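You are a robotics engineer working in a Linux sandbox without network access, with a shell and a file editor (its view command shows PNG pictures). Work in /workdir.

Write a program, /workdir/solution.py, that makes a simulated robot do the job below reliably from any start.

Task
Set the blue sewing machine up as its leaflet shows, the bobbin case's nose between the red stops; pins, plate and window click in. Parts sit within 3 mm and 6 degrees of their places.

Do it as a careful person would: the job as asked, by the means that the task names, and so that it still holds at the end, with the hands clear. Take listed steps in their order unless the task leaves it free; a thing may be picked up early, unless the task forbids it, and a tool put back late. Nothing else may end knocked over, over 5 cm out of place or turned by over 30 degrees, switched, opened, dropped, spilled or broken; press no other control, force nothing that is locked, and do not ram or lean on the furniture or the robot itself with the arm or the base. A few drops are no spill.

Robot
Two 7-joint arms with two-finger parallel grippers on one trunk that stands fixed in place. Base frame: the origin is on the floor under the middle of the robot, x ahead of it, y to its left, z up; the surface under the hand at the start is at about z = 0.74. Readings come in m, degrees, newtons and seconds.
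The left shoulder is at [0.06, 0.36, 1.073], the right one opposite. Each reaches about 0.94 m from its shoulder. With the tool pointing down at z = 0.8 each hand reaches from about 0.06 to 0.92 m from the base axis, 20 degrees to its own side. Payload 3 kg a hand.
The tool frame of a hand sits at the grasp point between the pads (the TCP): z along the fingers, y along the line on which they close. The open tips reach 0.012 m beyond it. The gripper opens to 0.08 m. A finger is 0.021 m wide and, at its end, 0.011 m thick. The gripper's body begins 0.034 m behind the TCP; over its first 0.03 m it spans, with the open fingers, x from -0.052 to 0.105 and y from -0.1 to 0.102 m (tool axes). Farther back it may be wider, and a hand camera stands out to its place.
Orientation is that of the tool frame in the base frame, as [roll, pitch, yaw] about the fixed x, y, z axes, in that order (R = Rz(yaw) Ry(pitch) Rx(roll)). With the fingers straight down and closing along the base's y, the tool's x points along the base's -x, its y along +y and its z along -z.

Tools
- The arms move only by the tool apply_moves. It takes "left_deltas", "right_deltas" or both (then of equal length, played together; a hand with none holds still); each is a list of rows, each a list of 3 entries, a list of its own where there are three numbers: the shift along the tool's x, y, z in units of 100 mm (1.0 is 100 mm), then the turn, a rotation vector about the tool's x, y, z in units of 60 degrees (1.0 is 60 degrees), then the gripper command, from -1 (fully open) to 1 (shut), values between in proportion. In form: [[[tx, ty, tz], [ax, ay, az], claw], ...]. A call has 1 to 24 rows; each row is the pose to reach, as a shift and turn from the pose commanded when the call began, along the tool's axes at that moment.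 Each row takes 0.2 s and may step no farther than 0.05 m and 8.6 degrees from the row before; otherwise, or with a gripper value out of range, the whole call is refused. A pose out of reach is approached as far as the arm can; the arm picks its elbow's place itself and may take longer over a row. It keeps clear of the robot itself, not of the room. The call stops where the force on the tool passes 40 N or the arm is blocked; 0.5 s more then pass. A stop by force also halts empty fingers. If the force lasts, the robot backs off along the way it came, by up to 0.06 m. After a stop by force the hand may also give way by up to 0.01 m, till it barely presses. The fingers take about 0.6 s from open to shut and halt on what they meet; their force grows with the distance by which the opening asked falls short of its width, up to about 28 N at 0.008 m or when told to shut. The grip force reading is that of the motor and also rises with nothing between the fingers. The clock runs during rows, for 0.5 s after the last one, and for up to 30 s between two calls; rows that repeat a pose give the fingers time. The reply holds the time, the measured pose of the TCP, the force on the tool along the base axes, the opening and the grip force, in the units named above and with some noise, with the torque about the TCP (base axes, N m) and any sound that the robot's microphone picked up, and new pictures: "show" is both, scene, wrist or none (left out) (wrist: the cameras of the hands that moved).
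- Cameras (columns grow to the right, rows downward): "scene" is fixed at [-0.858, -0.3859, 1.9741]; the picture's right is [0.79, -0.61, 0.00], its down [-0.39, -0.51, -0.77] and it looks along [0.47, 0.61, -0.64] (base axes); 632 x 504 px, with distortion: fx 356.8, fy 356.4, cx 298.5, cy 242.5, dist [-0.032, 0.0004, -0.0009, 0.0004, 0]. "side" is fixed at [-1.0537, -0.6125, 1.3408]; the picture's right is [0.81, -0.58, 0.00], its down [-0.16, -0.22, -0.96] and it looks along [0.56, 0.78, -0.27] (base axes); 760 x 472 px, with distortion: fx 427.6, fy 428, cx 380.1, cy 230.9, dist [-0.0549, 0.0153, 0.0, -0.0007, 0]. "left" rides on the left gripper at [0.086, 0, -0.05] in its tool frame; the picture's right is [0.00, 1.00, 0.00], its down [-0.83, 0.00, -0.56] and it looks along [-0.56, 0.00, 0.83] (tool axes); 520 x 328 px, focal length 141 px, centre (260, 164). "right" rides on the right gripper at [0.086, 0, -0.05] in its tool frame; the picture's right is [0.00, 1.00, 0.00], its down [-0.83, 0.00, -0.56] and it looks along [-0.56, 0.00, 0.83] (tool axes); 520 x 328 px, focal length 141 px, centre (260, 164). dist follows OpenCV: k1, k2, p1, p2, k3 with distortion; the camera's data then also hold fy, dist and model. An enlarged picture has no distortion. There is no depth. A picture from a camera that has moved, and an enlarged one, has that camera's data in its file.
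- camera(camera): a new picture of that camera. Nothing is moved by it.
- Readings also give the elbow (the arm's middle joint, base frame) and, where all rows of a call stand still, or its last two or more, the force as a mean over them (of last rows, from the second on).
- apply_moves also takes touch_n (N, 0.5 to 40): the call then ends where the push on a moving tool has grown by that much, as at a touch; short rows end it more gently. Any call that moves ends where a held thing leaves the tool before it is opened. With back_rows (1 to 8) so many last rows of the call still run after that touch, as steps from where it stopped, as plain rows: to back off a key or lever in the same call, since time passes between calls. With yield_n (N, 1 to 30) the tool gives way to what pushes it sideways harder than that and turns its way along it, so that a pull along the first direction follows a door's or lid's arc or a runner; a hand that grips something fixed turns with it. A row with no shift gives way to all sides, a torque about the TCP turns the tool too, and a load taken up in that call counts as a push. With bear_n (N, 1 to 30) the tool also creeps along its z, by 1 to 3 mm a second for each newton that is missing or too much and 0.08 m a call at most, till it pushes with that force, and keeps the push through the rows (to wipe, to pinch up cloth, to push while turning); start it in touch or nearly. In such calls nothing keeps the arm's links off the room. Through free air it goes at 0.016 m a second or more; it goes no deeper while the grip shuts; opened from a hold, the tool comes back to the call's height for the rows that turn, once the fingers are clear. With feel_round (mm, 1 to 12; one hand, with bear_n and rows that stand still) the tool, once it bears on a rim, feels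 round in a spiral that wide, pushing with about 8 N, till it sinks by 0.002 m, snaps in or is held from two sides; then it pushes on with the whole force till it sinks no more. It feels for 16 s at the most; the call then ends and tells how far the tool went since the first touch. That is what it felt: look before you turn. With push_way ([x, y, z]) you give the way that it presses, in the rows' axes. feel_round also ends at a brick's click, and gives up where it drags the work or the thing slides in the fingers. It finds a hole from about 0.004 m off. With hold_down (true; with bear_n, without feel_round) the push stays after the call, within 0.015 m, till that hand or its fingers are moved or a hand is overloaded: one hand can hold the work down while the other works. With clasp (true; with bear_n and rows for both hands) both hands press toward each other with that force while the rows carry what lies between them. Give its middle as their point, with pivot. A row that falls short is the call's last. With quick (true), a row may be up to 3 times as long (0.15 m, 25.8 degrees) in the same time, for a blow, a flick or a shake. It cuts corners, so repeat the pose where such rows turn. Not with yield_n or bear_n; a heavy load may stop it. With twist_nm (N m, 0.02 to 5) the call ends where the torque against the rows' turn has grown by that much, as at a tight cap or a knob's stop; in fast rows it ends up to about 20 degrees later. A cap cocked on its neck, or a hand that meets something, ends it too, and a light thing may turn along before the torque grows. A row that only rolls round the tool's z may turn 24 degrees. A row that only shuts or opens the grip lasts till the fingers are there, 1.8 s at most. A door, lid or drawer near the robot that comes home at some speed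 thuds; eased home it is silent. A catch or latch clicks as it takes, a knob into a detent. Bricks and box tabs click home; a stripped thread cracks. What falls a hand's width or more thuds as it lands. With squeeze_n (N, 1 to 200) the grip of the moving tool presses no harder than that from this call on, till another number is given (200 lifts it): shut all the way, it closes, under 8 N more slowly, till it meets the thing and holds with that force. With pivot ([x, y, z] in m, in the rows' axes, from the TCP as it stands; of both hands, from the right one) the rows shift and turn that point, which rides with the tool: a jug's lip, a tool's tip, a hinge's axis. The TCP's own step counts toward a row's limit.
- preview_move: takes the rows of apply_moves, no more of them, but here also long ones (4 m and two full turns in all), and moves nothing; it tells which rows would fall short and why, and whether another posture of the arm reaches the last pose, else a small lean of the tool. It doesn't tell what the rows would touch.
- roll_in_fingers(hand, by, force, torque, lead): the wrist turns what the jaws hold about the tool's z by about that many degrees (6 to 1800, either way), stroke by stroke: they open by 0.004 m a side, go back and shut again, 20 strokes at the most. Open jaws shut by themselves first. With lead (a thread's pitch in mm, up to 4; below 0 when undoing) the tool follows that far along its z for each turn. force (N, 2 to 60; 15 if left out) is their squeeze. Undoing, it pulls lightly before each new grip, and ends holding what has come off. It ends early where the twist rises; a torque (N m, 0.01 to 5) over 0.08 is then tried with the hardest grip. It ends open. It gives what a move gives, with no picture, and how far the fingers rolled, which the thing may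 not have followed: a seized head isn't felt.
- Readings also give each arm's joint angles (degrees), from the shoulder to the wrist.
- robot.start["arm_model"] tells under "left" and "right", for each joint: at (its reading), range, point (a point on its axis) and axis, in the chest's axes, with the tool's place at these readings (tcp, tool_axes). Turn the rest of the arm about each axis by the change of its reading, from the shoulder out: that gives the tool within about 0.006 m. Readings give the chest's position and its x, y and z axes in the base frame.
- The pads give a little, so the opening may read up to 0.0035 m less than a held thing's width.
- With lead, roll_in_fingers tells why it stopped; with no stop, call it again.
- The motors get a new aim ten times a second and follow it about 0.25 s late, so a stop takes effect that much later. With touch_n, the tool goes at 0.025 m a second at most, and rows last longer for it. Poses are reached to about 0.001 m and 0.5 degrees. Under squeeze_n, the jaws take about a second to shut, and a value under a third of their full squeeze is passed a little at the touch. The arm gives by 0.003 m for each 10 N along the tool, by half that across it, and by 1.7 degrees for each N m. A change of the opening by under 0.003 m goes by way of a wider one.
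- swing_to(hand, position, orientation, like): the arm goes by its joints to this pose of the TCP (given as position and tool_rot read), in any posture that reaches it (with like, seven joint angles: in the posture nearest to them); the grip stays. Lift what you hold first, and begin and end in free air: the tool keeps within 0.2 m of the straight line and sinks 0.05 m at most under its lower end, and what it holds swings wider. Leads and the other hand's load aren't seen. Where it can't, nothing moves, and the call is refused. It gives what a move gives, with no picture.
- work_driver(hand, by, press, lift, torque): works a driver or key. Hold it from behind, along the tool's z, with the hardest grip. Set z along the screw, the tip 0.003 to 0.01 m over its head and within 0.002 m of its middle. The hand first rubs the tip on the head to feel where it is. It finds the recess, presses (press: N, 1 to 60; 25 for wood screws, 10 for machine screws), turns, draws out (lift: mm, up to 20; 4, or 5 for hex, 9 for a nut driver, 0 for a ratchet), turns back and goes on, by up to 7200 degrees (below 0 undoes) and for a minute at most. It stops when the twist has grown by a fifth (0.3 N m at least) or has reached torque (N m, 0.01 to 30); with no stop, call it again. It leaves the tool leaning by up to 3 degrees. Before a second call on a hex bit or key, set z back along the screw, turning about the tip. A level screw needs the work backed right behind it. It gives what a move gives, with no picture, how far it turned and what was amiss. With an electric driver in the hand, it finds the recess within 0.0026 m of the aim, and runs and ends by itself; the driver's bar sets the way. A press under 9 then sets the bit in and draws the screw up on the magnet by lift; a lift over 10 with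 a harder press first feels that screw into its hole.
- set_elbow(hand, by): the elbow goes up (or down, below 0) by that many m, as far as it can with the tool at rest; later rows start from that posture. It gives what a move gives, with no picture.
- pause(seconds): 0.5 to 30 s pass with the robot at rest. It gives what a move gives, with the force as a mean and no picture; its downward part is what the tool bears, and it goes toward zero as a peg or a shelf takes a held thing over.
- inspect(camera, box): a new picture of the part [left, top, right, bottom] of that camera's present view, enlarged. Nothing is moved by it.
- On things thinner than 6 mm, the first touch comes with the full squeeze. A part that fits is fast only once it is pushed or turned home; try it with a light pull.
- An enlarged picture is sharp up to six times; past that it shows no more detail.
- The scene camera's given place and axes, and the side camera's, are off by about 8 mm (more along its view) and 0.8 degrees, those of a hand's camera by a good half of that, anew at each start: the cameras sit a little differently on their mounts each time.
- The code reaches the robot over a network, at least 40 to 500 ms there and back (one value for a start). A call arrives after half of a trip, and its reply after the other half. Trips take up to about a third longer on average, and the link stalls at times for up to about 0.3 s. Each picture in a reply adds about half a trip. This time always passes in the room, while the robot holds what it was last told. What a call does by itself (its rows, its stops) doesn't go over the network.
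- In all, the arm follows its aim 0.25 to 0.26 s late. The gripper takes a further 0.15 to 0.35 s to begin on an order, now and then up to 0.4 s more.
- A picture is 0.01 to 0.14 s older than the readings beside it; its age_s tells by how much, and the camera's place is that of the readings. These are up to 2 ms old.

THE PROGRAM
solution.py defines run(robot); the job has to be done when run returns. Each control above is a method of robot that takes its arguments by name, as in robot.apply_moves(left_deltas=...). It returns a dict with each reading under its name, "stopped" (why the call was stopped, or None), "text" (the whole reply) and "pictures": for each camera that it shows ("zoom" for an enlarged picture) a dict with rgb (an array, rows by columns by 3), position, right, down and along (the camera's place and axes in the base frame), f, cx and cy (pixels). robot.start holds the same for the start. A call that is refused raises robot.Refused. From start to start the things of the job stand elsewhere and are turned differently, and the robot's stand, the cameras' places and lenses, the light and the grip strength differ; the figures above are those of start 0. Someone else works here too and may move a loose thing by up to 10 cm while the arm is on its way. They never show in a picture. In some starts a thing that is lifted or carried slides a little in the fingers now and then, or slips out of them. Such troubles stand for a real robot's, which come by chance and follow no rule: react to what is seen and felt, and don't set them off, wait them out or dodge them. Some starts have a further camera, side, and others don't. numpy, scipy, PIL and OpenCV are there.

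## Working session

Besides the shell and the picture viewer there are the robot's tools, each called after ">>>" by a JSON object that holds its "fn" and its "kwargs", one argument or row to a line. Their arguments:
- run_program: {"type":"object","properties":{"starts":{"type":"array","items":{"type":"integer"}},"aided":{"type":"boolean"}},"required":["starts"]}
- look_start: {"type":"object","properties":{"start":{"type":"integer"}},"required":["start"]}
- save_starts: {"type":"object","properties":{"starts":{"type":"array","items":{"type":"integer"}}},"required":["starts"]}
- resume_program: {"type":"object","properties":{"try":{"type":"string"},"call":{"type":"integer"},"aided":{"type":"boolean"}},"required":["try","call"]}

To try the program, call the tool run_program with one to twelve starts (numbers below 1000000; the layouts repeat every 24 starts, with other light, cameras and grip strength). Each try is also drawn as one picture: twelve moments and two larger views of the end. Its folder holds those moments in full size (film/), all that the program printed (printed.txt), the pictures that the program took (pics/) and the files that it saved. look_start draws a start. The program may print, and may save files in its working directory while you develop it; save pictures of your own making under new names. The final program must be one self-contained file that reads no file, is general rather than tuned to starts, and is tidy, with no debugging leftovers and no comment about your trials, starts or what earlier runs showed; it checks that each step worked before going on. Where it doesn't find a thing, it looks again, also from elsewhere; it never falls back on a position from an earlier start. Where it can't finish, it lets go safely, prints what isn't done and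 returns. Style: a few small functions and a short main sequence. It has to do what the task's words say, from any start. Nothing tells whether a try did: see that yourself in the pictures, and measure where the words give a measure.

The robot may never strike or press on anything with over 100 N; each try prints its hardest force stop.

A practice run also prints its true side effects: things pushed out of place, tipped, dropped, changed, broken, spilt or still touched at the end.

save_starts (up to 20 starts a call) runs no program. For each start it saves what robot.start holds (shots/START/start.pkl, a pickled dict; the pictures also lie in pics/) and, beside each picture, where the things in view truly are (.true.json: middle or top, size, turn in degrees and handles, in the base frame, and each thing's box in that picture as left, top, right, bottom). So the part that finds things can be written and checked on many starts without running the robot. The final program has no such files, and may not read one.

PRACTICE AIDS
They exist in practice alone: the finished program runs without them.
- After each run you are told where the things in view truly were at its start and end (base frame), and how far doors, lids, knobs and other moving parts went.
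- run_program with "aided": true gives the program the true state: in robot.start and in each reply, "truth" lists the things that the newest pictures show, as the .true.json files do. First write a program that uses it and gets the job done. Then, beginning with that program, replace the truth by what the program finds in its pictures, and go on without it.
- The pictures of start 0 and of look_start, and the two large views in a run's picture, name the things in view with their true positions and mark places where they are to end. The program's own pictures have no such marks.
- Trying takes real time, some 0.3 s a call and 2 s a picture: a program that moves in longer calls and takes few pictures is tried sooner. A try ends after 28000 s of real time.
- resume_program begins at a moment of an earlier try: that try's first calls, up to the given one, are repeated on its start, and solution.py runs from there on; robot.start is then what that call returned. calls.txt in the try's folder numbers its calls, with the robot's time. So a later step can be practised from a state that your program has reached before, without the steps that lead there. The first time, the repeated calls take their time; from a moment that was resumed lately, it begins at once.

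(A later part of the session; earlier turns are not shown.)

```bash
cd /workdir && ls && cat build.sh && wc -l src/*.py && cat src/a_geo.py src/b_shapes.py src/c_vision.py
```

```text
__pycache__
a0.txt
a1.txt
build.sh
cal0.py
cal1.py
ck
d1.py
d2.py
d3.py
dbg.py
devlog.py
dr.sh
drop.py
e1.py
e2.py
e3.py
e4.py
e5.py
e6.py
e7.py
e8.py
ed.py
f.out
fake.out
fake.py
lay.py
layouts.pkl
lg.sh
lib0.py
m1.py
m2.py
m3.py
m4.py
m5.py
mL0.npy
mR0.npy
main.py
mounts010.pkl
ov.py
peek.py
pics
probe.py
r157.py
reg.py
runs
sheet.py
shots
show.py
sim.py
sm.sh
solution.py
src
src_037
src_044
src_047
src_055
src_060
src_064
start0
t1.py
t10.py
t100.py
t101.py
t11.py
t12.py
t13.py
t14.pkl
t14.py
t15.py
t16.py
t17.py
t18.py
t19.py
t2.py
t20.py
t21.py
t22.py
t23.py
t24.py
t25.py
t26.py
t27.py
t28.py
t29.py
t3.py
t30.py
t31.py
t32.py
t33.py
t4.py
t40.py
t41.py
t42.py
t43.py
t44.py
t45.py
t46.py
t47.py
t48.py
t49.py
t5.py
t50.py
t51.py
t52.py
t53.py
t54.py
t55.py
t56.py
t57.py
t58.py
t59.py
t6.py
t60.py
t61.py
t62.py
t63.py
t64.py
t65.py
t66.py
t67.py
t68.py
t69.py
t7.py
t70.py
t71.py
t72.py
t73.py
t74.py
t75.py
t76.py
t8.py
t80.py
t81.py
t82.py
t83.py
t84.py
t85.py
t86.py
t87.py
t88.py
t89.py
t9.py
t90.py
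t91.py
t92.py
t93.pkl
t93.py
t94.py
t95.py
t96.py
t97.py
t98.py
t99.py
tab.py
v
vis0.py
wedge.py
#!/bin/bash
cd /workdir; cat src/*.py > main.py
if [ $# -eq 0 ]; then grep -v '#D$' main.py > solution.py; else cat main.py ${@} > solution.py; fi; python3 -m py_compile solution.py
  124 src/a_geo.py
  199 src/b_shapes.py
  222 src/c_vision.py
  264 src/d_arm.py
  293 src/e_find.py
  493 src/f_handle.py
  103 src/g_steps.py
   81 src/h_main.py
 1779 total
"""Sets the blue sewing machine up as its leaflet shows.

Lengths are in mm and angles in degrees; poses are 4 x 4 matrices in the base frame.
The left hand fits the parts of the bed, the right hand those of the top. Everything is found by
matching the outlines of the things' shapes to pictures from the hand cameras.
"""
from contextlib import suppress
from dataclasses import dataclass, field, replace
from functools import cache, cached_property
from itertools import chain, groupby, islice, product

import cv2
import numpy as np
from numpy.linalg import inv, norm
from scipy.ndimage import map_coordinates
from scipy.optimize import differential_evolution, least_squares
from scipy.spatial.transform import Rotation


class Trouble(Exception):
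    """A step did not work."""


# ---------------------------------------------------------------- poses and solids

def turn(vector):
    return cv2.Rodrigues(np.radians(np.array(vector, float)))[0]


def frame(xyz=(0, 0, 0), yaw=0, pitch=0, roll=0):
    pose = np.eye(4)
    pose[:3, :3] = turn((0, 0, yaw)) @ turn((0, pitch, 0)) @ turn((roll, 0, 0))
    pose[:3, 3] = xyz
    return pose


def turn_vector(pose):
    return Rotation.from_matrix(pose[:3, :3]).as_rotvec(degrees=True)


def tool(xyz, yaw=0, tilt=0):
    """Pose of a hand whose fingers point down, tipped forward by tilt and then turned by yaw."""
    return frame(xyz, yaw, -tilt) @ np.diag([-1.0, 1.0, -1.0, 1.0])


def moved(pose, shift, spin=(0, 0, 0)):
    """The pose shifted along, and turned on the spot about, the base axes."""
    result = np.eye(4)
    result[:3, :3], result[:3, 3] = turn(spin) @ pose[:3, :3], pose[:3, 3] + shift
    return result


def raised(pose, height):
    return moved(pose, (0, 0, height))


def at(pose, points):
    return np.asarray(points, float) @ pose[:3, :3].T + pose[:3, 3]


def heading(pose):
    return np.degrees(np.arctan2(pose[1, 0], pose[0, 0]))


def azimuth(vector):
    return np.degrees(np.arctan2(vector[1], vector[0]))


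def is_lying(pose):
    return abs(pose[2, 2]) < 0.5


def unit(vectors):
    return vectors / (norm(vectors, axis=-1, keepdims=True) + 1e-9)


def box(x0, x1, y0, y1, z0, z1):
    """A solid is its middle, its half sizes and whether it is round."""
    return (x0 + x1) / 2, (y0 + y1) / 2, (z0 + z1) / 2, (x1 - x0) / 2, (y1 - y0) / 2, (z1 - z0) / 2, 0


def cylinder(r, z0, z1, x=0, y=0):
    return x, y, (z0 + z1) / 2, r, r, (z1 - z0) / 2, 1


def distance(solids, points):
    """Signed distance of each point from the nearest of the solids."""
    nearest = np.full(points.shape[:-1], np.inf)
    for *middle, a, b, c, is_round in solids:
        x, y, z = np.moveaxis(abs(points - middle), -1, 0)
        gaps = np.array([np.hypot(x, y) - a, z - c] if is_round else [x - a, y - b, z - c])
        nearest = np.minimum(nearest, norm(np.maximum(gaps, 0), axis=0) + np.minimum(gaps.max(0), 0))
    return nearest


def skin(solids, spacing=13):
    """Points spread over the surfaces of the solids."""
    points = [np.empty((0, 3))]
    for *middle, a, b, c, is_round in solids:
        grid = np.array(list(product(*(np.linspace(-1, 1, int(2 * h / spacing) + 2) for h in (a, b, c)))))
        grid = grid[abs(grid).max(1) == 1]
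        if is_round:
            grid[:, :2] = unit(grid[:, :2]) * abs(grid[:, :2]).max(1, keepdims=True)
        points.append(middle + grid * (a, b, c))
    return np.vstack(points)


def ring(r, z, x=0, y=0, count=40):
    """An edge is rows of a point and the edge's direction there."""
    angle = np.arange(count) * 2 * np.pi / count
    cos, sin, zero = np.cos(angle), np.sin(angle), np.zeros(count)
    return np.c_[x + r * cos, y + r * sin, z + zero, -sin, cos, zero]


def line(start, end, count=12):
    way = np.subtract(end, start)
    return np.c_[start + np.linspace(0.12, 0.88, count)[:, None] * way, np.tile(unit(way), (count, 1))]


def rim(x0, x1, y0, y1, z, count=12):
    corners = [(x0, y0, z), (x1, y0, z), (x1, y1, z), (x0, y1, z)]
    return np.vstack([line(corners[i - 1], corners[i], count) for i in range(4)])


# ---------------------------------------------------------------- the things' shapes

@dataclass(eq=False)
class Shape:
    """A thing in its own axes, with the origin under its middle."""
    solids: list
    edges: list = field(default_factory=list)     # edges that show from above
    colours: list = field(default_factory=list)   # (colour, points that have it)
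    flanks: list = field(default_factory=list)    # round walls: (radius, height, radius, height)
    period: int = 0                               # the turn after which it looks the same; 0 if round
    level: float = 0                              # how high above the table it is laid out
    pointer: object = None                        # rates a turn by a picture, where the outline tells it poorly
    lying: tuple = ()                             # fallen over: its axis' height at the foot, its slope, its colour

    @property
    def height(self):
        return max(solid[2] + solid[5] for solid in self.solids)

    @property
    def radius(self):
        return max(max(abs(x) + a, abs(y) + b) for x, y, _, a, b, _, _ in self.solids)

    @cached_property
    def points(self):
        return skin(self.solids)

    @property
    def postures(self):
        """The ways it can rest on a level surface, as poses."""
        fallen = self.lying and [frame((-self.height / 2, 0, self.lying[0]), pitch=90 + self.lying[1])]
        return [np.eye(4), *fallen]

    def middle(self, pose):
        return at(pose, (0, 0, self.height / 2))

    def sole(self, pose):
        """The point of the surface under it."""
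        return np.r_[self.middle(pose)[:2], pose[2, 3] - (self.lying[0] if is_lying(pose) else 0)]

    def turned(self, pose, yaw):
        """The pose turned about the vertical through the middle."""
        return frame(self.middle(pose), yaw) @ frame(-self.middle(pose)) @ pose

    def colours_at(self, pose):
        axis = line((0, 0, 0), (0, 0, self.height), 8)[:, :3]
        return [(self.lying[2], axis)] if self.lying and is_lying(pose) else self.colours

    @cached_property
    def slender_points(self):
        """Points on the parts that could pass between the points of another shape."""
        return skin([solid for solid in self.solids if max(solid[3:5]) < 8], 6)


def dots(r, z, x=0, y=0):
    return ring(r, z, x, y, 8)[:, :3]


def bobbin_shape(core, filling, lying):
    return Shape([cylinder(10.2, 0, 11.7)],
                 [ring(10.15, 11.6), ring(10.15, 0.3), ring(8.6, 11.6, count=20), ring(4.8, 11.6, count=12),
                  ring(3, 11.5, count=12)],
                 [("grey", dots(9.5, 11.7)), (filling, ring(6.8, 11.2, count=17)[:, :3])],
                 [(core, 0.5, core, 11.2)] * 2, lying=(10.2, 0, lying))


def red_nose(view, pose):
    """How well the red mark on the bobbin case's nose lies along the pose's x axis."""
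    r, g, _ = view.patch(pose, np.arange(18, 25), np.arange(-2.4, 2.5, 0.2), 11.5)
    return (r - g).mean()


def rib_lines(view, pose):
    """How sharply the faint edges of the window's rib run along the pose's y axis."""
    return (np.diff(view.patch(pose, np.arange(-8, 8, 0.4), np.arange(-9, 10), 6).mean(2)) ** 2).sum()


TABLE, TRAY_LEVEL = 740, 13
TABLE_EDGE = -200     # from the machine's middle
HOOK = Shape([cylinder(21, 0, 11)], [ring(20.95, 10.7), ring(15.3, 10.4), ring(20.8, 0.2)],
             [("grey", dots(18, 11)), ("grey", dots(5, 3))], [(21, 3, 21, 10)])
CASE = Shape([cylinder(15, 0, 11.5), box(14, 26, -3, 3, 7, 11.5)],
             [ring(14.93, 11.5)[2:-1], ring(10.85, 11.5), ring(14.8, 0.3)],
             [("dark", dots(13, 11.5)), ("red", dots(1, 11.5, 21))], [(15, 3, 15, 11)], 360, pointer=red_nose)
WOUND_BOBBIN, BARE_BOBBIN = bobbin_shape(9.3, "teal", "teal"), bobbin_shape(3.75, "grey", "streak")
PLATE = Shape([box(-26.5, 26.5, -41, 41, 0, 5)],
              [ring(17.66, 4.9), ring(13.85, 2.4), rim(-26.5, 26.5, -41, 41, 4.8)],
              [("grey", dots(22, 5)), ("grey", dots(5, 5, 0, 32)), ("grey", dots(5, 5, 0, -32))],
              period=180, level=TRAY_LEVEL)
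WINDOW = Shape([cylinder(17, 0, 2.5), box(-3, 3, -11, 11, 0, 10)],
               [ring(16.93, 2.4), ring(16.93, 0.2)], [("blue", dots(13, 2.5))],
               period=180, level=TRAY_LEVEL, pointer=rib_lines)
ATTACHMENT = Shape([box(-21, 21, -78, 78, 0, 52)], [rim(-21.15, 21.15, -77.9, 77.9, 52, 20)],
                   [("blue", rim(-15, 15, -70, 70, 52, 4)[:, :3])], period=180)
PIN = Shape([cylinder(4.5, 0, 17.3), cylinder(2.85, 0, 94)],
            [ring(4.3, 17.4, count=24), ring(4.1, 0.7, count=24), ring(1.8, 94.4, count=16)],
            [("grey", dots(0.5, 93))], [(2.85, 15, 2.85, 58), (2.85, 53, 2.85, 98), (4.5, 0, 4.5, 17)],
            lying=(4.9, 1.3, "streak"))
FELT = Shape([cylinder(23, 0, 4)], [ring(22.98, 3.8), ring(22.98, 1), ring(3.72, 3.8, count=24)],
             [("red", dots(19, 4)), ("red", dots(8, 4))], level=TRAY_LEVEL)
SPOOL = Shape([cylinder(14.5, 53.4, 56.2), cylinder(13.4, 0, 56), cylinder(14.5, 0.6, 3)],
              [ring(14.53, 56.2), ring(3.44, 56.2, count=20), ring(14.53, 53.4), ring(14.53, 0.6)],
              [("light", dots(9, 56.2))], [(13.4, 5, 13.4, 50)], lying=(14.5, 0, "yellow"))
CONE = Shape([cylinder(12.5, 0, 95.6), cylinder(14.3, 0, 85), cylinder(17, 0, 44), cylinder(20, 0, 4)],
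             [ring(12.5, 95.6), ring(8.34, 95.6), ring(12.5, 85.3, count=24), ring(20, 4, count=24), ring(20, 0)],
             [("yellow", dots(10.4, 95.6))], [(18.9, 8, 14.2, 80)], lying=(19.6, 4, "teal"))
HOLDER = Shape([cylinder(16.6, 0, 3.5), cylinder(7.5, 0, 13)],
               [ring(16.65, 3.5), ring(7.52, 13, count=24), ring(3.84, 13, count=12)],
               [("dark", dots(14, 3.5)), ("dark", dots(5.5, 13))])
TRAY = Shape([box(-35, 35, -160, 160, 0, 6), *(box(-11, 11, y - 11, y + 11, 0, TRAY_LEVEL) for y in (-115, -45, 10))])
PIN_BLOCK = Shape([box(-22, 22, -50, 50, 0, 22)],
                  [rim(-22, 22, -49.5, 49.5, 21.5), ring(5, 22, 0, 27.5, 12), ring(5, 22, 0, -27.5, 12)],
                  [("wood", rim(-17, 17, -45, 45, 22, 4)[:, :3])], period=180)

# The machine's x axis points to its back and its y axis to its needle end.
WELL, PEGS, WINDER = (-18, 105), (-72.5, 75.3), (39.2, -128)
LEFT_HOLE, RIGHT_HOLE = (52, 20), (52, -60)
BASE_TOP, WELL_FLOOR, LEDGE, BED_TOP, MACHINE_TOP = 18.3, 47.4, 67.3, 72, 240
MACHINE_SOLIDS = [
    box(-97, 97, -166, 166, 0, BASE_TOP), box(-97, 97, -166, -9, 0, BED_TOP),              # base
    box(-50, -45, -9, 160, 0, BED_TOP), box(9, 75, -9, 160, 0, BED_TOP),                   # bed around the well
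    box(-50, 9, -9, 63.4, 0, BED_TOP), box(-50, 9, 146.6, 160, 0, BED_TOP),
    box(-50, 9, 60, 67, 0, LEDGE), box(-50, 9, 143, 150, 0, LEDGE),
    box(15, 85, -162, -45, 0, 230), box(15, 85, 78, 163, 125, 230),                        # pillar, head
    box(14, 86, -165, 167, 190, MACHINE_TOP), box(16, 50, 94, 114, 70, 125),               # arm, needle
    box(-12, 15, -140, -84, 107, 163), box(10, 90, -190, -160, 145, 225),                  # dial, handwheel
    box(4, 15, 102, 108, 195, 215), cylinder(6, 230, 254, 45, 105),                        # thread guides
    cylinder(3, 230, 258, *WINDER), cylinder(5, 230, 253, 38, -147)]                       # winder, its stop
MACHINE = Shape(MACHINE_SOLIDS,
                [rim(14, 86, -165, 167, MACHINE_TOP - 1, 16), rim(-45, 9, 63.4, 146.6, BED_TOP, 6),
                 line((-50, -9, BED_TOP), (-50, 160, BED_TOP)), line((-50, -9, BED_TOP), (15, -9, BED_TOP), 6),
                 line((-97, -166, BED_TOP), (-97, -9, BED_TOP)), line((-97, -9, BASE_TOP), (-97, 166, BASE_TOP))],
                [("blue", rim(-85, -30, -150, -25, BED_TOP, 4)[:, :3]), ("dark", dots(12, BED_TOP, *WELL)),
                 ("blue", line((-85, 0, BASE_TOP), (-85, 160, BASE_TOP))[:, :3]),
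                 ("light", rim(-40, 0, 5, 50, BED_TOP, 3)[:, :3])], period=360)
MACHINE_HOLES = Shape(MACHINE_SOLIDS, [ring(4.79, MACHINE_TOP, *LEFT_HOLE), ring(4.79, MACHINE_TOP, *RIGHT_HOLE)],
                      period=360)
# The machine with its narrow ledges, which look like fallen pins.
MACHINE_EDGES = MACHINE_SOLIDS + [box(-54, 100, 30, 168, 0, WELL_FLOOR), box(-54, -38, 30, 170, 0, BED_TOP + 8)]
UNKNOWN = Shape([box(-200, 280, 170, 650, 0, 102)])     # where parts may stand before they have been seen
LEAFLET = Shape([box(280, 380, 210, 590, 0, 270)])

# The hand in the tool's axes: its body with the camera, and the body's bulges as their middles and radii.
BODY = [box(-32, 32, -103, 101, -110, -34), box(-52.5, -33, -19, 19, -85, -44), box(72, 108, -20, 20, -88, -52)]
BULGES = np.array([(0, 54, -79, 54.5), (0, 26, -97, 55), (0, -3, -115, 56), (0, -24, -113, 55), (0, -53, -84, 53),
                   (0, 0, -165, 46)])


def fingers(opening):
    """Points on the two tapering fingers."""
    return np.array([(x, side * (opening / 2 + share * min(26, 18.3 - 0.32 * z)), z) for x, side, share, z
                     in product((-10.5, 0, 10.5), (-1, 1), (0, 0.5, 1), (12, 7, 2, -4, -14, -24, -34))])


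@dataclass
class Hold:
    """How a thing is held. A way to do so is a yaw, a tilt and an offset of the hand."""
    width: float
    height: float                 # of the fingers' lowest corner above the thing's bottom
    tilts: tuple                  # the best first; below 0 the camera is on the upper side
    yaws: tuple = tuple(range(0, 360, 15))
    offsets: tuple = ((0, 0, 0),)     # of the tips: beyond and beside the thing's middle, and above that height
    gap: float = 5                # between each open finger and the thing
    edge: float = 6               # how far toward the tips' lower edge a tilted hand holds it
    roll: float = 0               # how far the line on which the fingers close is from level
    rise: float = 50              # from how high the hand comes straight down

    def grip(self, yaw, tilt, offset=(0, 0, 0)):
        """The thing's pose in the tool's axes."""
        edge = self.edge * np.clip(tilt / 24, -1, 1)
        height = self.height + (10.5 - abs(edge)) * abs(np.sin(np.radians(tilt)))
        place = (offset[0] if tilt >= 0 else -offset[0], offset[1], offset[2] + height)
        return inv(frame(yaw=yaw) @ frame(place, roll=self.roll) @ tool(0, 0, tilt) @ frame((-edge, 0, -12)))

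    def slanted(self, top, yaws, tilt, roll):
        """A hold near the thing's top: one finger tip is on its wall, the other pad on its upper edge."""
        sin, cos = abs(np.sin(np.radians(roll))), np.cos(np.radians(roll))
        depth = (min(top - self.height, 14 if self.width < 10 else 8) + self.width * sin) / cos
        width = self.width * cos + depth * sin
        shift = 4 * (tilt / 90) ** 2, np.sign(roll) * (width * cos - self.width) / 2, 0
        return replace(self, width=width, height=top - depth + width * sin / 2, tilts=(tilt,), yaws=yaws, roll=roll,
                       offsets=(tuple(np.add(self.offsets[0], shift)),), rise=depth + 14)


@dataclass(eq=False)
class Thing:
    name: str
    shape: Shape
    pose: np.ndarray = None       # None while its place is not known
    seat: np.ndarray = None       # the pose in which it is to end
    misses: int = 0               # how often the fingers failed to get it

    @property
    def middle(self):
        return self.shape.middle(self.pose)

    def distance(self, points):
        return distance(self.shape.solids, at(inv(self.pose), points))


# ---------------------------------------------------------------- vision

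CAMERA = frame((86, 0, -50), 90, 0, -34.25)     # in the tool's axes


class View:
    """A picture from a hand at that pose. mount is the camera's shift and turn from its stated place."""

    def __init__(self, picture, hand, mount):
        self.hand = hand
        self.focal, self.middle = picture["f"], np.array([picture["cx"], picture["cy"]]) - 0.5
        self.rgb = cv2.GaussianBlur(picture["rgb"].astype(np.float32), (0, 0), 0.8)
        self.size = np.array(self.rgb.shape[1::-1])
        self.remount(mount)

    def remount(self, mount):
        self.pose = self.hand @ CAMERA @ moved(np.eye(4), mount[:3], mount[3:])
        self.eye = self.pose[:3, 3]

    def project(self, points):
        seen = (points - self.eye) @ self.pose[:3, :3]
        return self.middle + self.focal * seen[..., :2] / np.maximum(seen[..., 2:], 1)

    def scale(self, point):
        """Pixels per mm at a point."""
        return self.focal / max((point - self.eye) @ self.pose[:3, 2], 20)

    def inside(self, pixels):
        return ((pixels > 2) & (pixels < self.size - 3)).all(-1)

    def read(self, image, points, shifts):
        """The image's value at each of the points after each of the shifts; zero outside the picture."""
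        start, shifts = np.float32((points - self.eye) @ self.pose[:3, :3]), np.float32(shifts @ self.pose[:3, :3])
        zoom = self.focal / np.maximum(start[:, 2] + shifts[:, 2:], 1)
        column, row = (np.clip((start[:, k] + shifts[:, k, None]) * zoom + float(self.middle[k] + 1.5),
                               0, int(self.size[k] + 1)).astype(np.int32) for k in (0, 1))
        return np.pad(image, 1)[row, column]

    def patch(self, pose, xs, ys, z):
        """The logarithms of red, green and blue on a level grid in the pose's axes."""
        pixels = self.project(at(pose, [[(x, y, z) for y in ys] for x in xs]))
        return self.shades(pixels)

    def shades(self, pixels):
        rows_columns = [pixels[..., 1], pixels[..., 0]]
        return np.log([12 + map_coordinates(self.rgb[..., k], rows_columns, order=1, mode="nearest") for k in range(3)])

    def normals(self, points, directions):
        along = unit(self.project(points + 0.1 * directions) - self.project(points))
        return along[..., ::-1] * (1, -1)

    @cached_property
    def colours(self):
        """Masks of the pixels of each colour, taking the greyest part of the picture for white balance."""
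        logs = np.log(self.rgb + 6)
        sample = logs[::4, ::4].reshape(-1, 3)
        grey = sample[(np.ptp(sample, axis=1) < 0.25) & (sample[:, 1] > 3.7)]
        r, g, b = np.moveaxis(logs - (np.median(grey, 0) if len(grey) > 50 else 4.7), -1, 0)
        plain = (abs(r - g) < 0.2) & (abs(b - g) < 0.2)
        return {"red": r - g > 0.6, "teal": g - r > 0.2, "yellow": g - b > 0.6, "blue": b - r > 0.17,
                "wood": (r - g > 0.15) & (r - g < 0.6) & (g - b > 0.2), "dark": (g < -0.35) & (r - g < 0.4),
                "grey": plain & (g > -0.75), "light": plain & (g > -0.25),
                "streak": plain & (cv2.morphologyEx(b, cv2.MORPH_TOPHAT, np.ones((21, 21))) > 0.15)}

    def grain(self, blur):
        """Direction of the edges as a complex image of doubled angles, near 1 in size on any clear edge."""
        logs = cv2.GaussianBlur(np.log(self.rgb + 12), (0, 0), 0.6 * blur)
        slope = ((cv2.Sobel(logs, -1, 1, 0) + 1j * cv2.Sobel(logs, -1, 0, 1)) ** 2).sum(2)
        return slope / (abs(slope) + 12 * np.median(abs(slope)) + 1e-6)

    def edges_near(self, points, directions, reach):
        """The strongest edge within reach of each point: its pixel, its normal and whether there is one."""
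        pixels, normals = self.project(points), self.normals(points, directions)
        span = max(2.0, reach * self.scale(points.mean(0)))
        steps = np.arange(-span - 1, span + 1.01, 0.5)
        across = pixels[:, None] + steps[:, None] * normals[:, None]
        strip = across + np.multiply.outer((-1.5, 0, 1.5), normals[:, None, ::-1] * (1, -1))
        shades = self.shades(strip).mean(1)
        slope = norm(shades[..., 2:] - shades[..., :-2], axis=0)
        peak = np.clip(slope.argmax(1), 1, slope.shape[1] - 2)
        before, top, after = (slope[np.arange(len(points)), peak + k] for k in (-1, 0, 1))
        offset = steps[peak + 1] + 0.25 * np.clip((before - after) / (before - 2 * top + after - 1e-9), -2, 2)
        found = (top > 0.03) & (top >= before) & (top >= after) & self.inside(pixels)
        return pixels + offset[:, None] * normals, normals, found


def unhidden(points, eye, things):
    """Which of the points no thing hides from the eye."""
    rays = points[:, None] + np.geomspace(1.5, 200, 30)[:, None] * unit(eye - points)[:, None]
    rays = np.where((norm(rays - points[:, None], axis=2) < norm(eye - points, axis=1)[:, None])[..., None], rays, eye)
    return np.all([thing.distance(rays).min(1) > -0.4 for thing in things], axis=0)


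def outline(view, shape, pose, others=()):
    """The edges of a shape at that pose that the view shows, in the shape's own axes."""
    x, y, z = at(inv(pose), view.eye)
    rims, walls = np.vstack(shape.edges), []
    rims = rims[abs((unit((x, y, z) - rims[:, :3]) * rims[:, 3:]).sum(1)) < 0.8]      # not where they are seen end on
    for (r0, z0, r1, z1), side in product(shape.flanks, (-1, 1)):
        angle = np.arctan2(y, x) + side * np.arccos(min(1, r0 / np.hypot(x, y)))
        out = np.array([np.cos(angle), np.sin(angle)])
        length = (z1 - z0) * max(0, np.hypot(x, y) - r0) / norm((x, y, z - (z0 + z1) / 2))
        walls.append(line((*r0 * out, z0), (*r1 * out, z1), int(min(length / 1.2, 30))))
    edges = np.vstack([rims, *walls])
    points, is_open = at(pose, edges[:, :3]), (np.arange(len(edges)) >= len(rims)) & is_lying(pose)
    return edges[(is_open | unhidden(points, view.eye, [Thing("", shape, pose)])) & unhidden(points, view.eye, others)]


def search(view, shape, centre, spans, yaws=(0,), step=1.5, count=3, others=(), axes=np.eye(4)):
    """The best few poses for the shape on a grid of shifts (spans, along the axes) and turns from centre."""
    grid = np.stack(np.meshgrid(*(np.arange(-(s // step), s // step + 1) * step for s in spans)), -1)
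    grid = grid.reshape(-1, 3) @ axes[:3, :3].T
    grain = view.grain(max(1.0, 0.6 * step * view.scale(centre[:3, 3])))
    masks = [(view.colours[name], points) for name, points in shape.colours_at(centre)]
    found = np.empty((0, 5))
    for yaw in yaws:
        pose, shifts, tint = shape.turned(centre, yaw), grid, np.ones(len(grid))
        for mask, points in masks:
            tint = tint * np.minimum(1, 3 * view.read(mask, at(pose, points), shifts).mean(1))
            shifts, tint = shifts[tint > 0.5], tint[tint > 0.5]
        if len(shifts):
            pose, shifts = moved(pose, np.median(shifts, 0)), shifts - np.median(shifts, 0)
            edges = outline(view, shape, pose, others)
            for some, keep in ((edges[::5], 3000), (edges, 300)) if len(edges) else ():
                points = at(pose, some[:, :3])
                normals = view.normals(points, some[:, 3:] @ pose[:3, :3].T) @ (1, -1j)
                score = (view.read(grain, points, shifts) @ normals ** 2).real * tint / len(some)
                best = np.argsort(-score)[:keep]
                shifts, tint, score = shifts[best], tint[best], score[best]
            if len(edges):
                found = np.r_[found, np.c_[score, shape.middle(pose) + shifts, np.full(len(score), yaw)]]
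    poses = []
    while len(found) and len(poses) < count:
        _, *place, yaw = found[found[:, 0].argmax()]
        poses.append(moved(shape.turned(centre, yaw), place - shape.middle(centre)))
        found = found[norm(found[:, 1:4] - place, axis=1) > 4 * step]
    return poses


def match(view, shape, pose, reach, others=()):
    """Ties the shape's outline to the picture's edges. Gives the misfit in mm as a function of the pose."""
    edges = outline(view, shape, pose, others)
    edges = edges[view.inside(view.project(at(pose, edges[:, :3])))]
    if len(edges) < 10:
        return lambda trial: np.full(10, 9.0)
    points = at(pose, edges[:, :3])
    pixels, normals, found = view.edges_near(points, edges[:, 3:] @ pose[:3, :3].T, reach)
    scale = view.scale(points.mean(0))
    return lambda trial: np.where(found, ((view.project(at(trial, edges[:, :3])) - pixels) * normals).sum(1) / scale, 9)


def refine(views, shape, pose, slack, others=(), reaches=(1.5, 0.8, 0.6), axes=None):
    """Fits the pose to the views. slack: how far it may be off along and about the axes (0: held)."""
    axes = frame(shape.middle(pose)) if axes is None else axes
    within = inv(axes) @ pose

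    def varied(change):
        change = change * slack
        return axes @ moved(np.eye(4), change[:3], change[3:]) @ within

    change = np.zeros(6)
    for reach in reaches:
        misfits = [match(view, shape, varied(change), reach, others) for view in views]
        change = least_squares(lambda c: np.concatenate([m(varied(c)) for m in misfits] + [0.3 * c]), change,
                               loss="cauchy", f_scale=0.2, max_nfev=25).x
    return varied(change)


def pointed(view, shape, pose, span):
    """The pose turned by up to span, to where the shape's pointer shows."""
    for span, step in ((span, 3), (3, 0.5)):
        turns = [pose @ frame(yaw=yaw) for yaw in np.arange(-span, span, step)]
        pose = max(turns, key=lambda turned: shape.pointer(view, turned))
    return pose


def align(view, shape, pose, others=(), reaches=(1.5, 0.8, 0.6)):
    """Fits the place and turn of a thing that rests on something level."""
    has_turn = is_lying(pose) or shape.period > 0 and not shape.pointer
    pose = refine([view], shape, pose, (3, 3, 0, 0, 0, 5 * has_turn), others, reaches)
    return pointed(view, shape, pose, shape.period / 2) if shape.pointer else pose


def agreement(view, shape, pose, others=()):
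    """How well the picture's edges run along the shape's outline, from 0 to 1."""
    edges = outline(view, shape, pose, others)
    points = at(pose, edges[:, :3])
    normals = view.normals(points, edges[:, 3:] @ pose[:3, :3].T) @ (1, -1j)
    grain = view.grain(max(1.0, 0.4 * view.scale(pose[:3, 3])))
    count = max(len(edges), 0.45 * len(outline(view, shape, pose)), 15)
    return (view.read(grain, points, np.zeros((1, 3)))[0] @ normals ** 2).real / count


def rating(view, shape, pose, others):
    """The agreement, less a part of what a long straight edge would give a lying thing just as well."""
    along = pose[:3, 2] * shape.height if shape.height > 20 else np.cross(pose[:3, 2], (0, 0, 2 * shape.radius))
    beyond = [agreement(view, shape, moved(pose, way), others) for way in (along, -along) if is_lying(pose)]
    return agreement(view, shape, pose, others) - 0.6 * max([0, *beyond])


def fit_mount(views, shape, pose, span):
    """The camera mount and the shape's pose (known within span) that best explain all views, and how many do."""
    matches = []
    for view in views:
        for guess in search(view, shape, pose, (span, span, 0), range(-5, 6) if shape.period else (0,), count=1):
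            guess = refine([view], shape, guess, (9, 9, 9, 0, 0, 3))
            if agreement(view, shape, guess) > 0.65:
                matches.append((view, match(view, shape, guess, 0.6)))

    def misfit(x):
        for view in views:
            view.remount(x[:6])
        return np.concatenate([m(moved(pose, (*x[6:8], 0), (0, 0, x[8]))) for _, m in matches]
                              + [x[:6] / (8, 8, 8, 1, 1, 1)])

    x = np.zeros(9)
    for scale in (2, 0.2):
        x = least_squares(misfit, x, loss="cauchy", f_scale=scale).x
    print("  mount", len(matches), "of", len(views), np.median(abs(misfit(x)))) #D
    return x[:6], moved(pose, (*x[6:8], 0), (0, 0, x[8])), len(matches)
```

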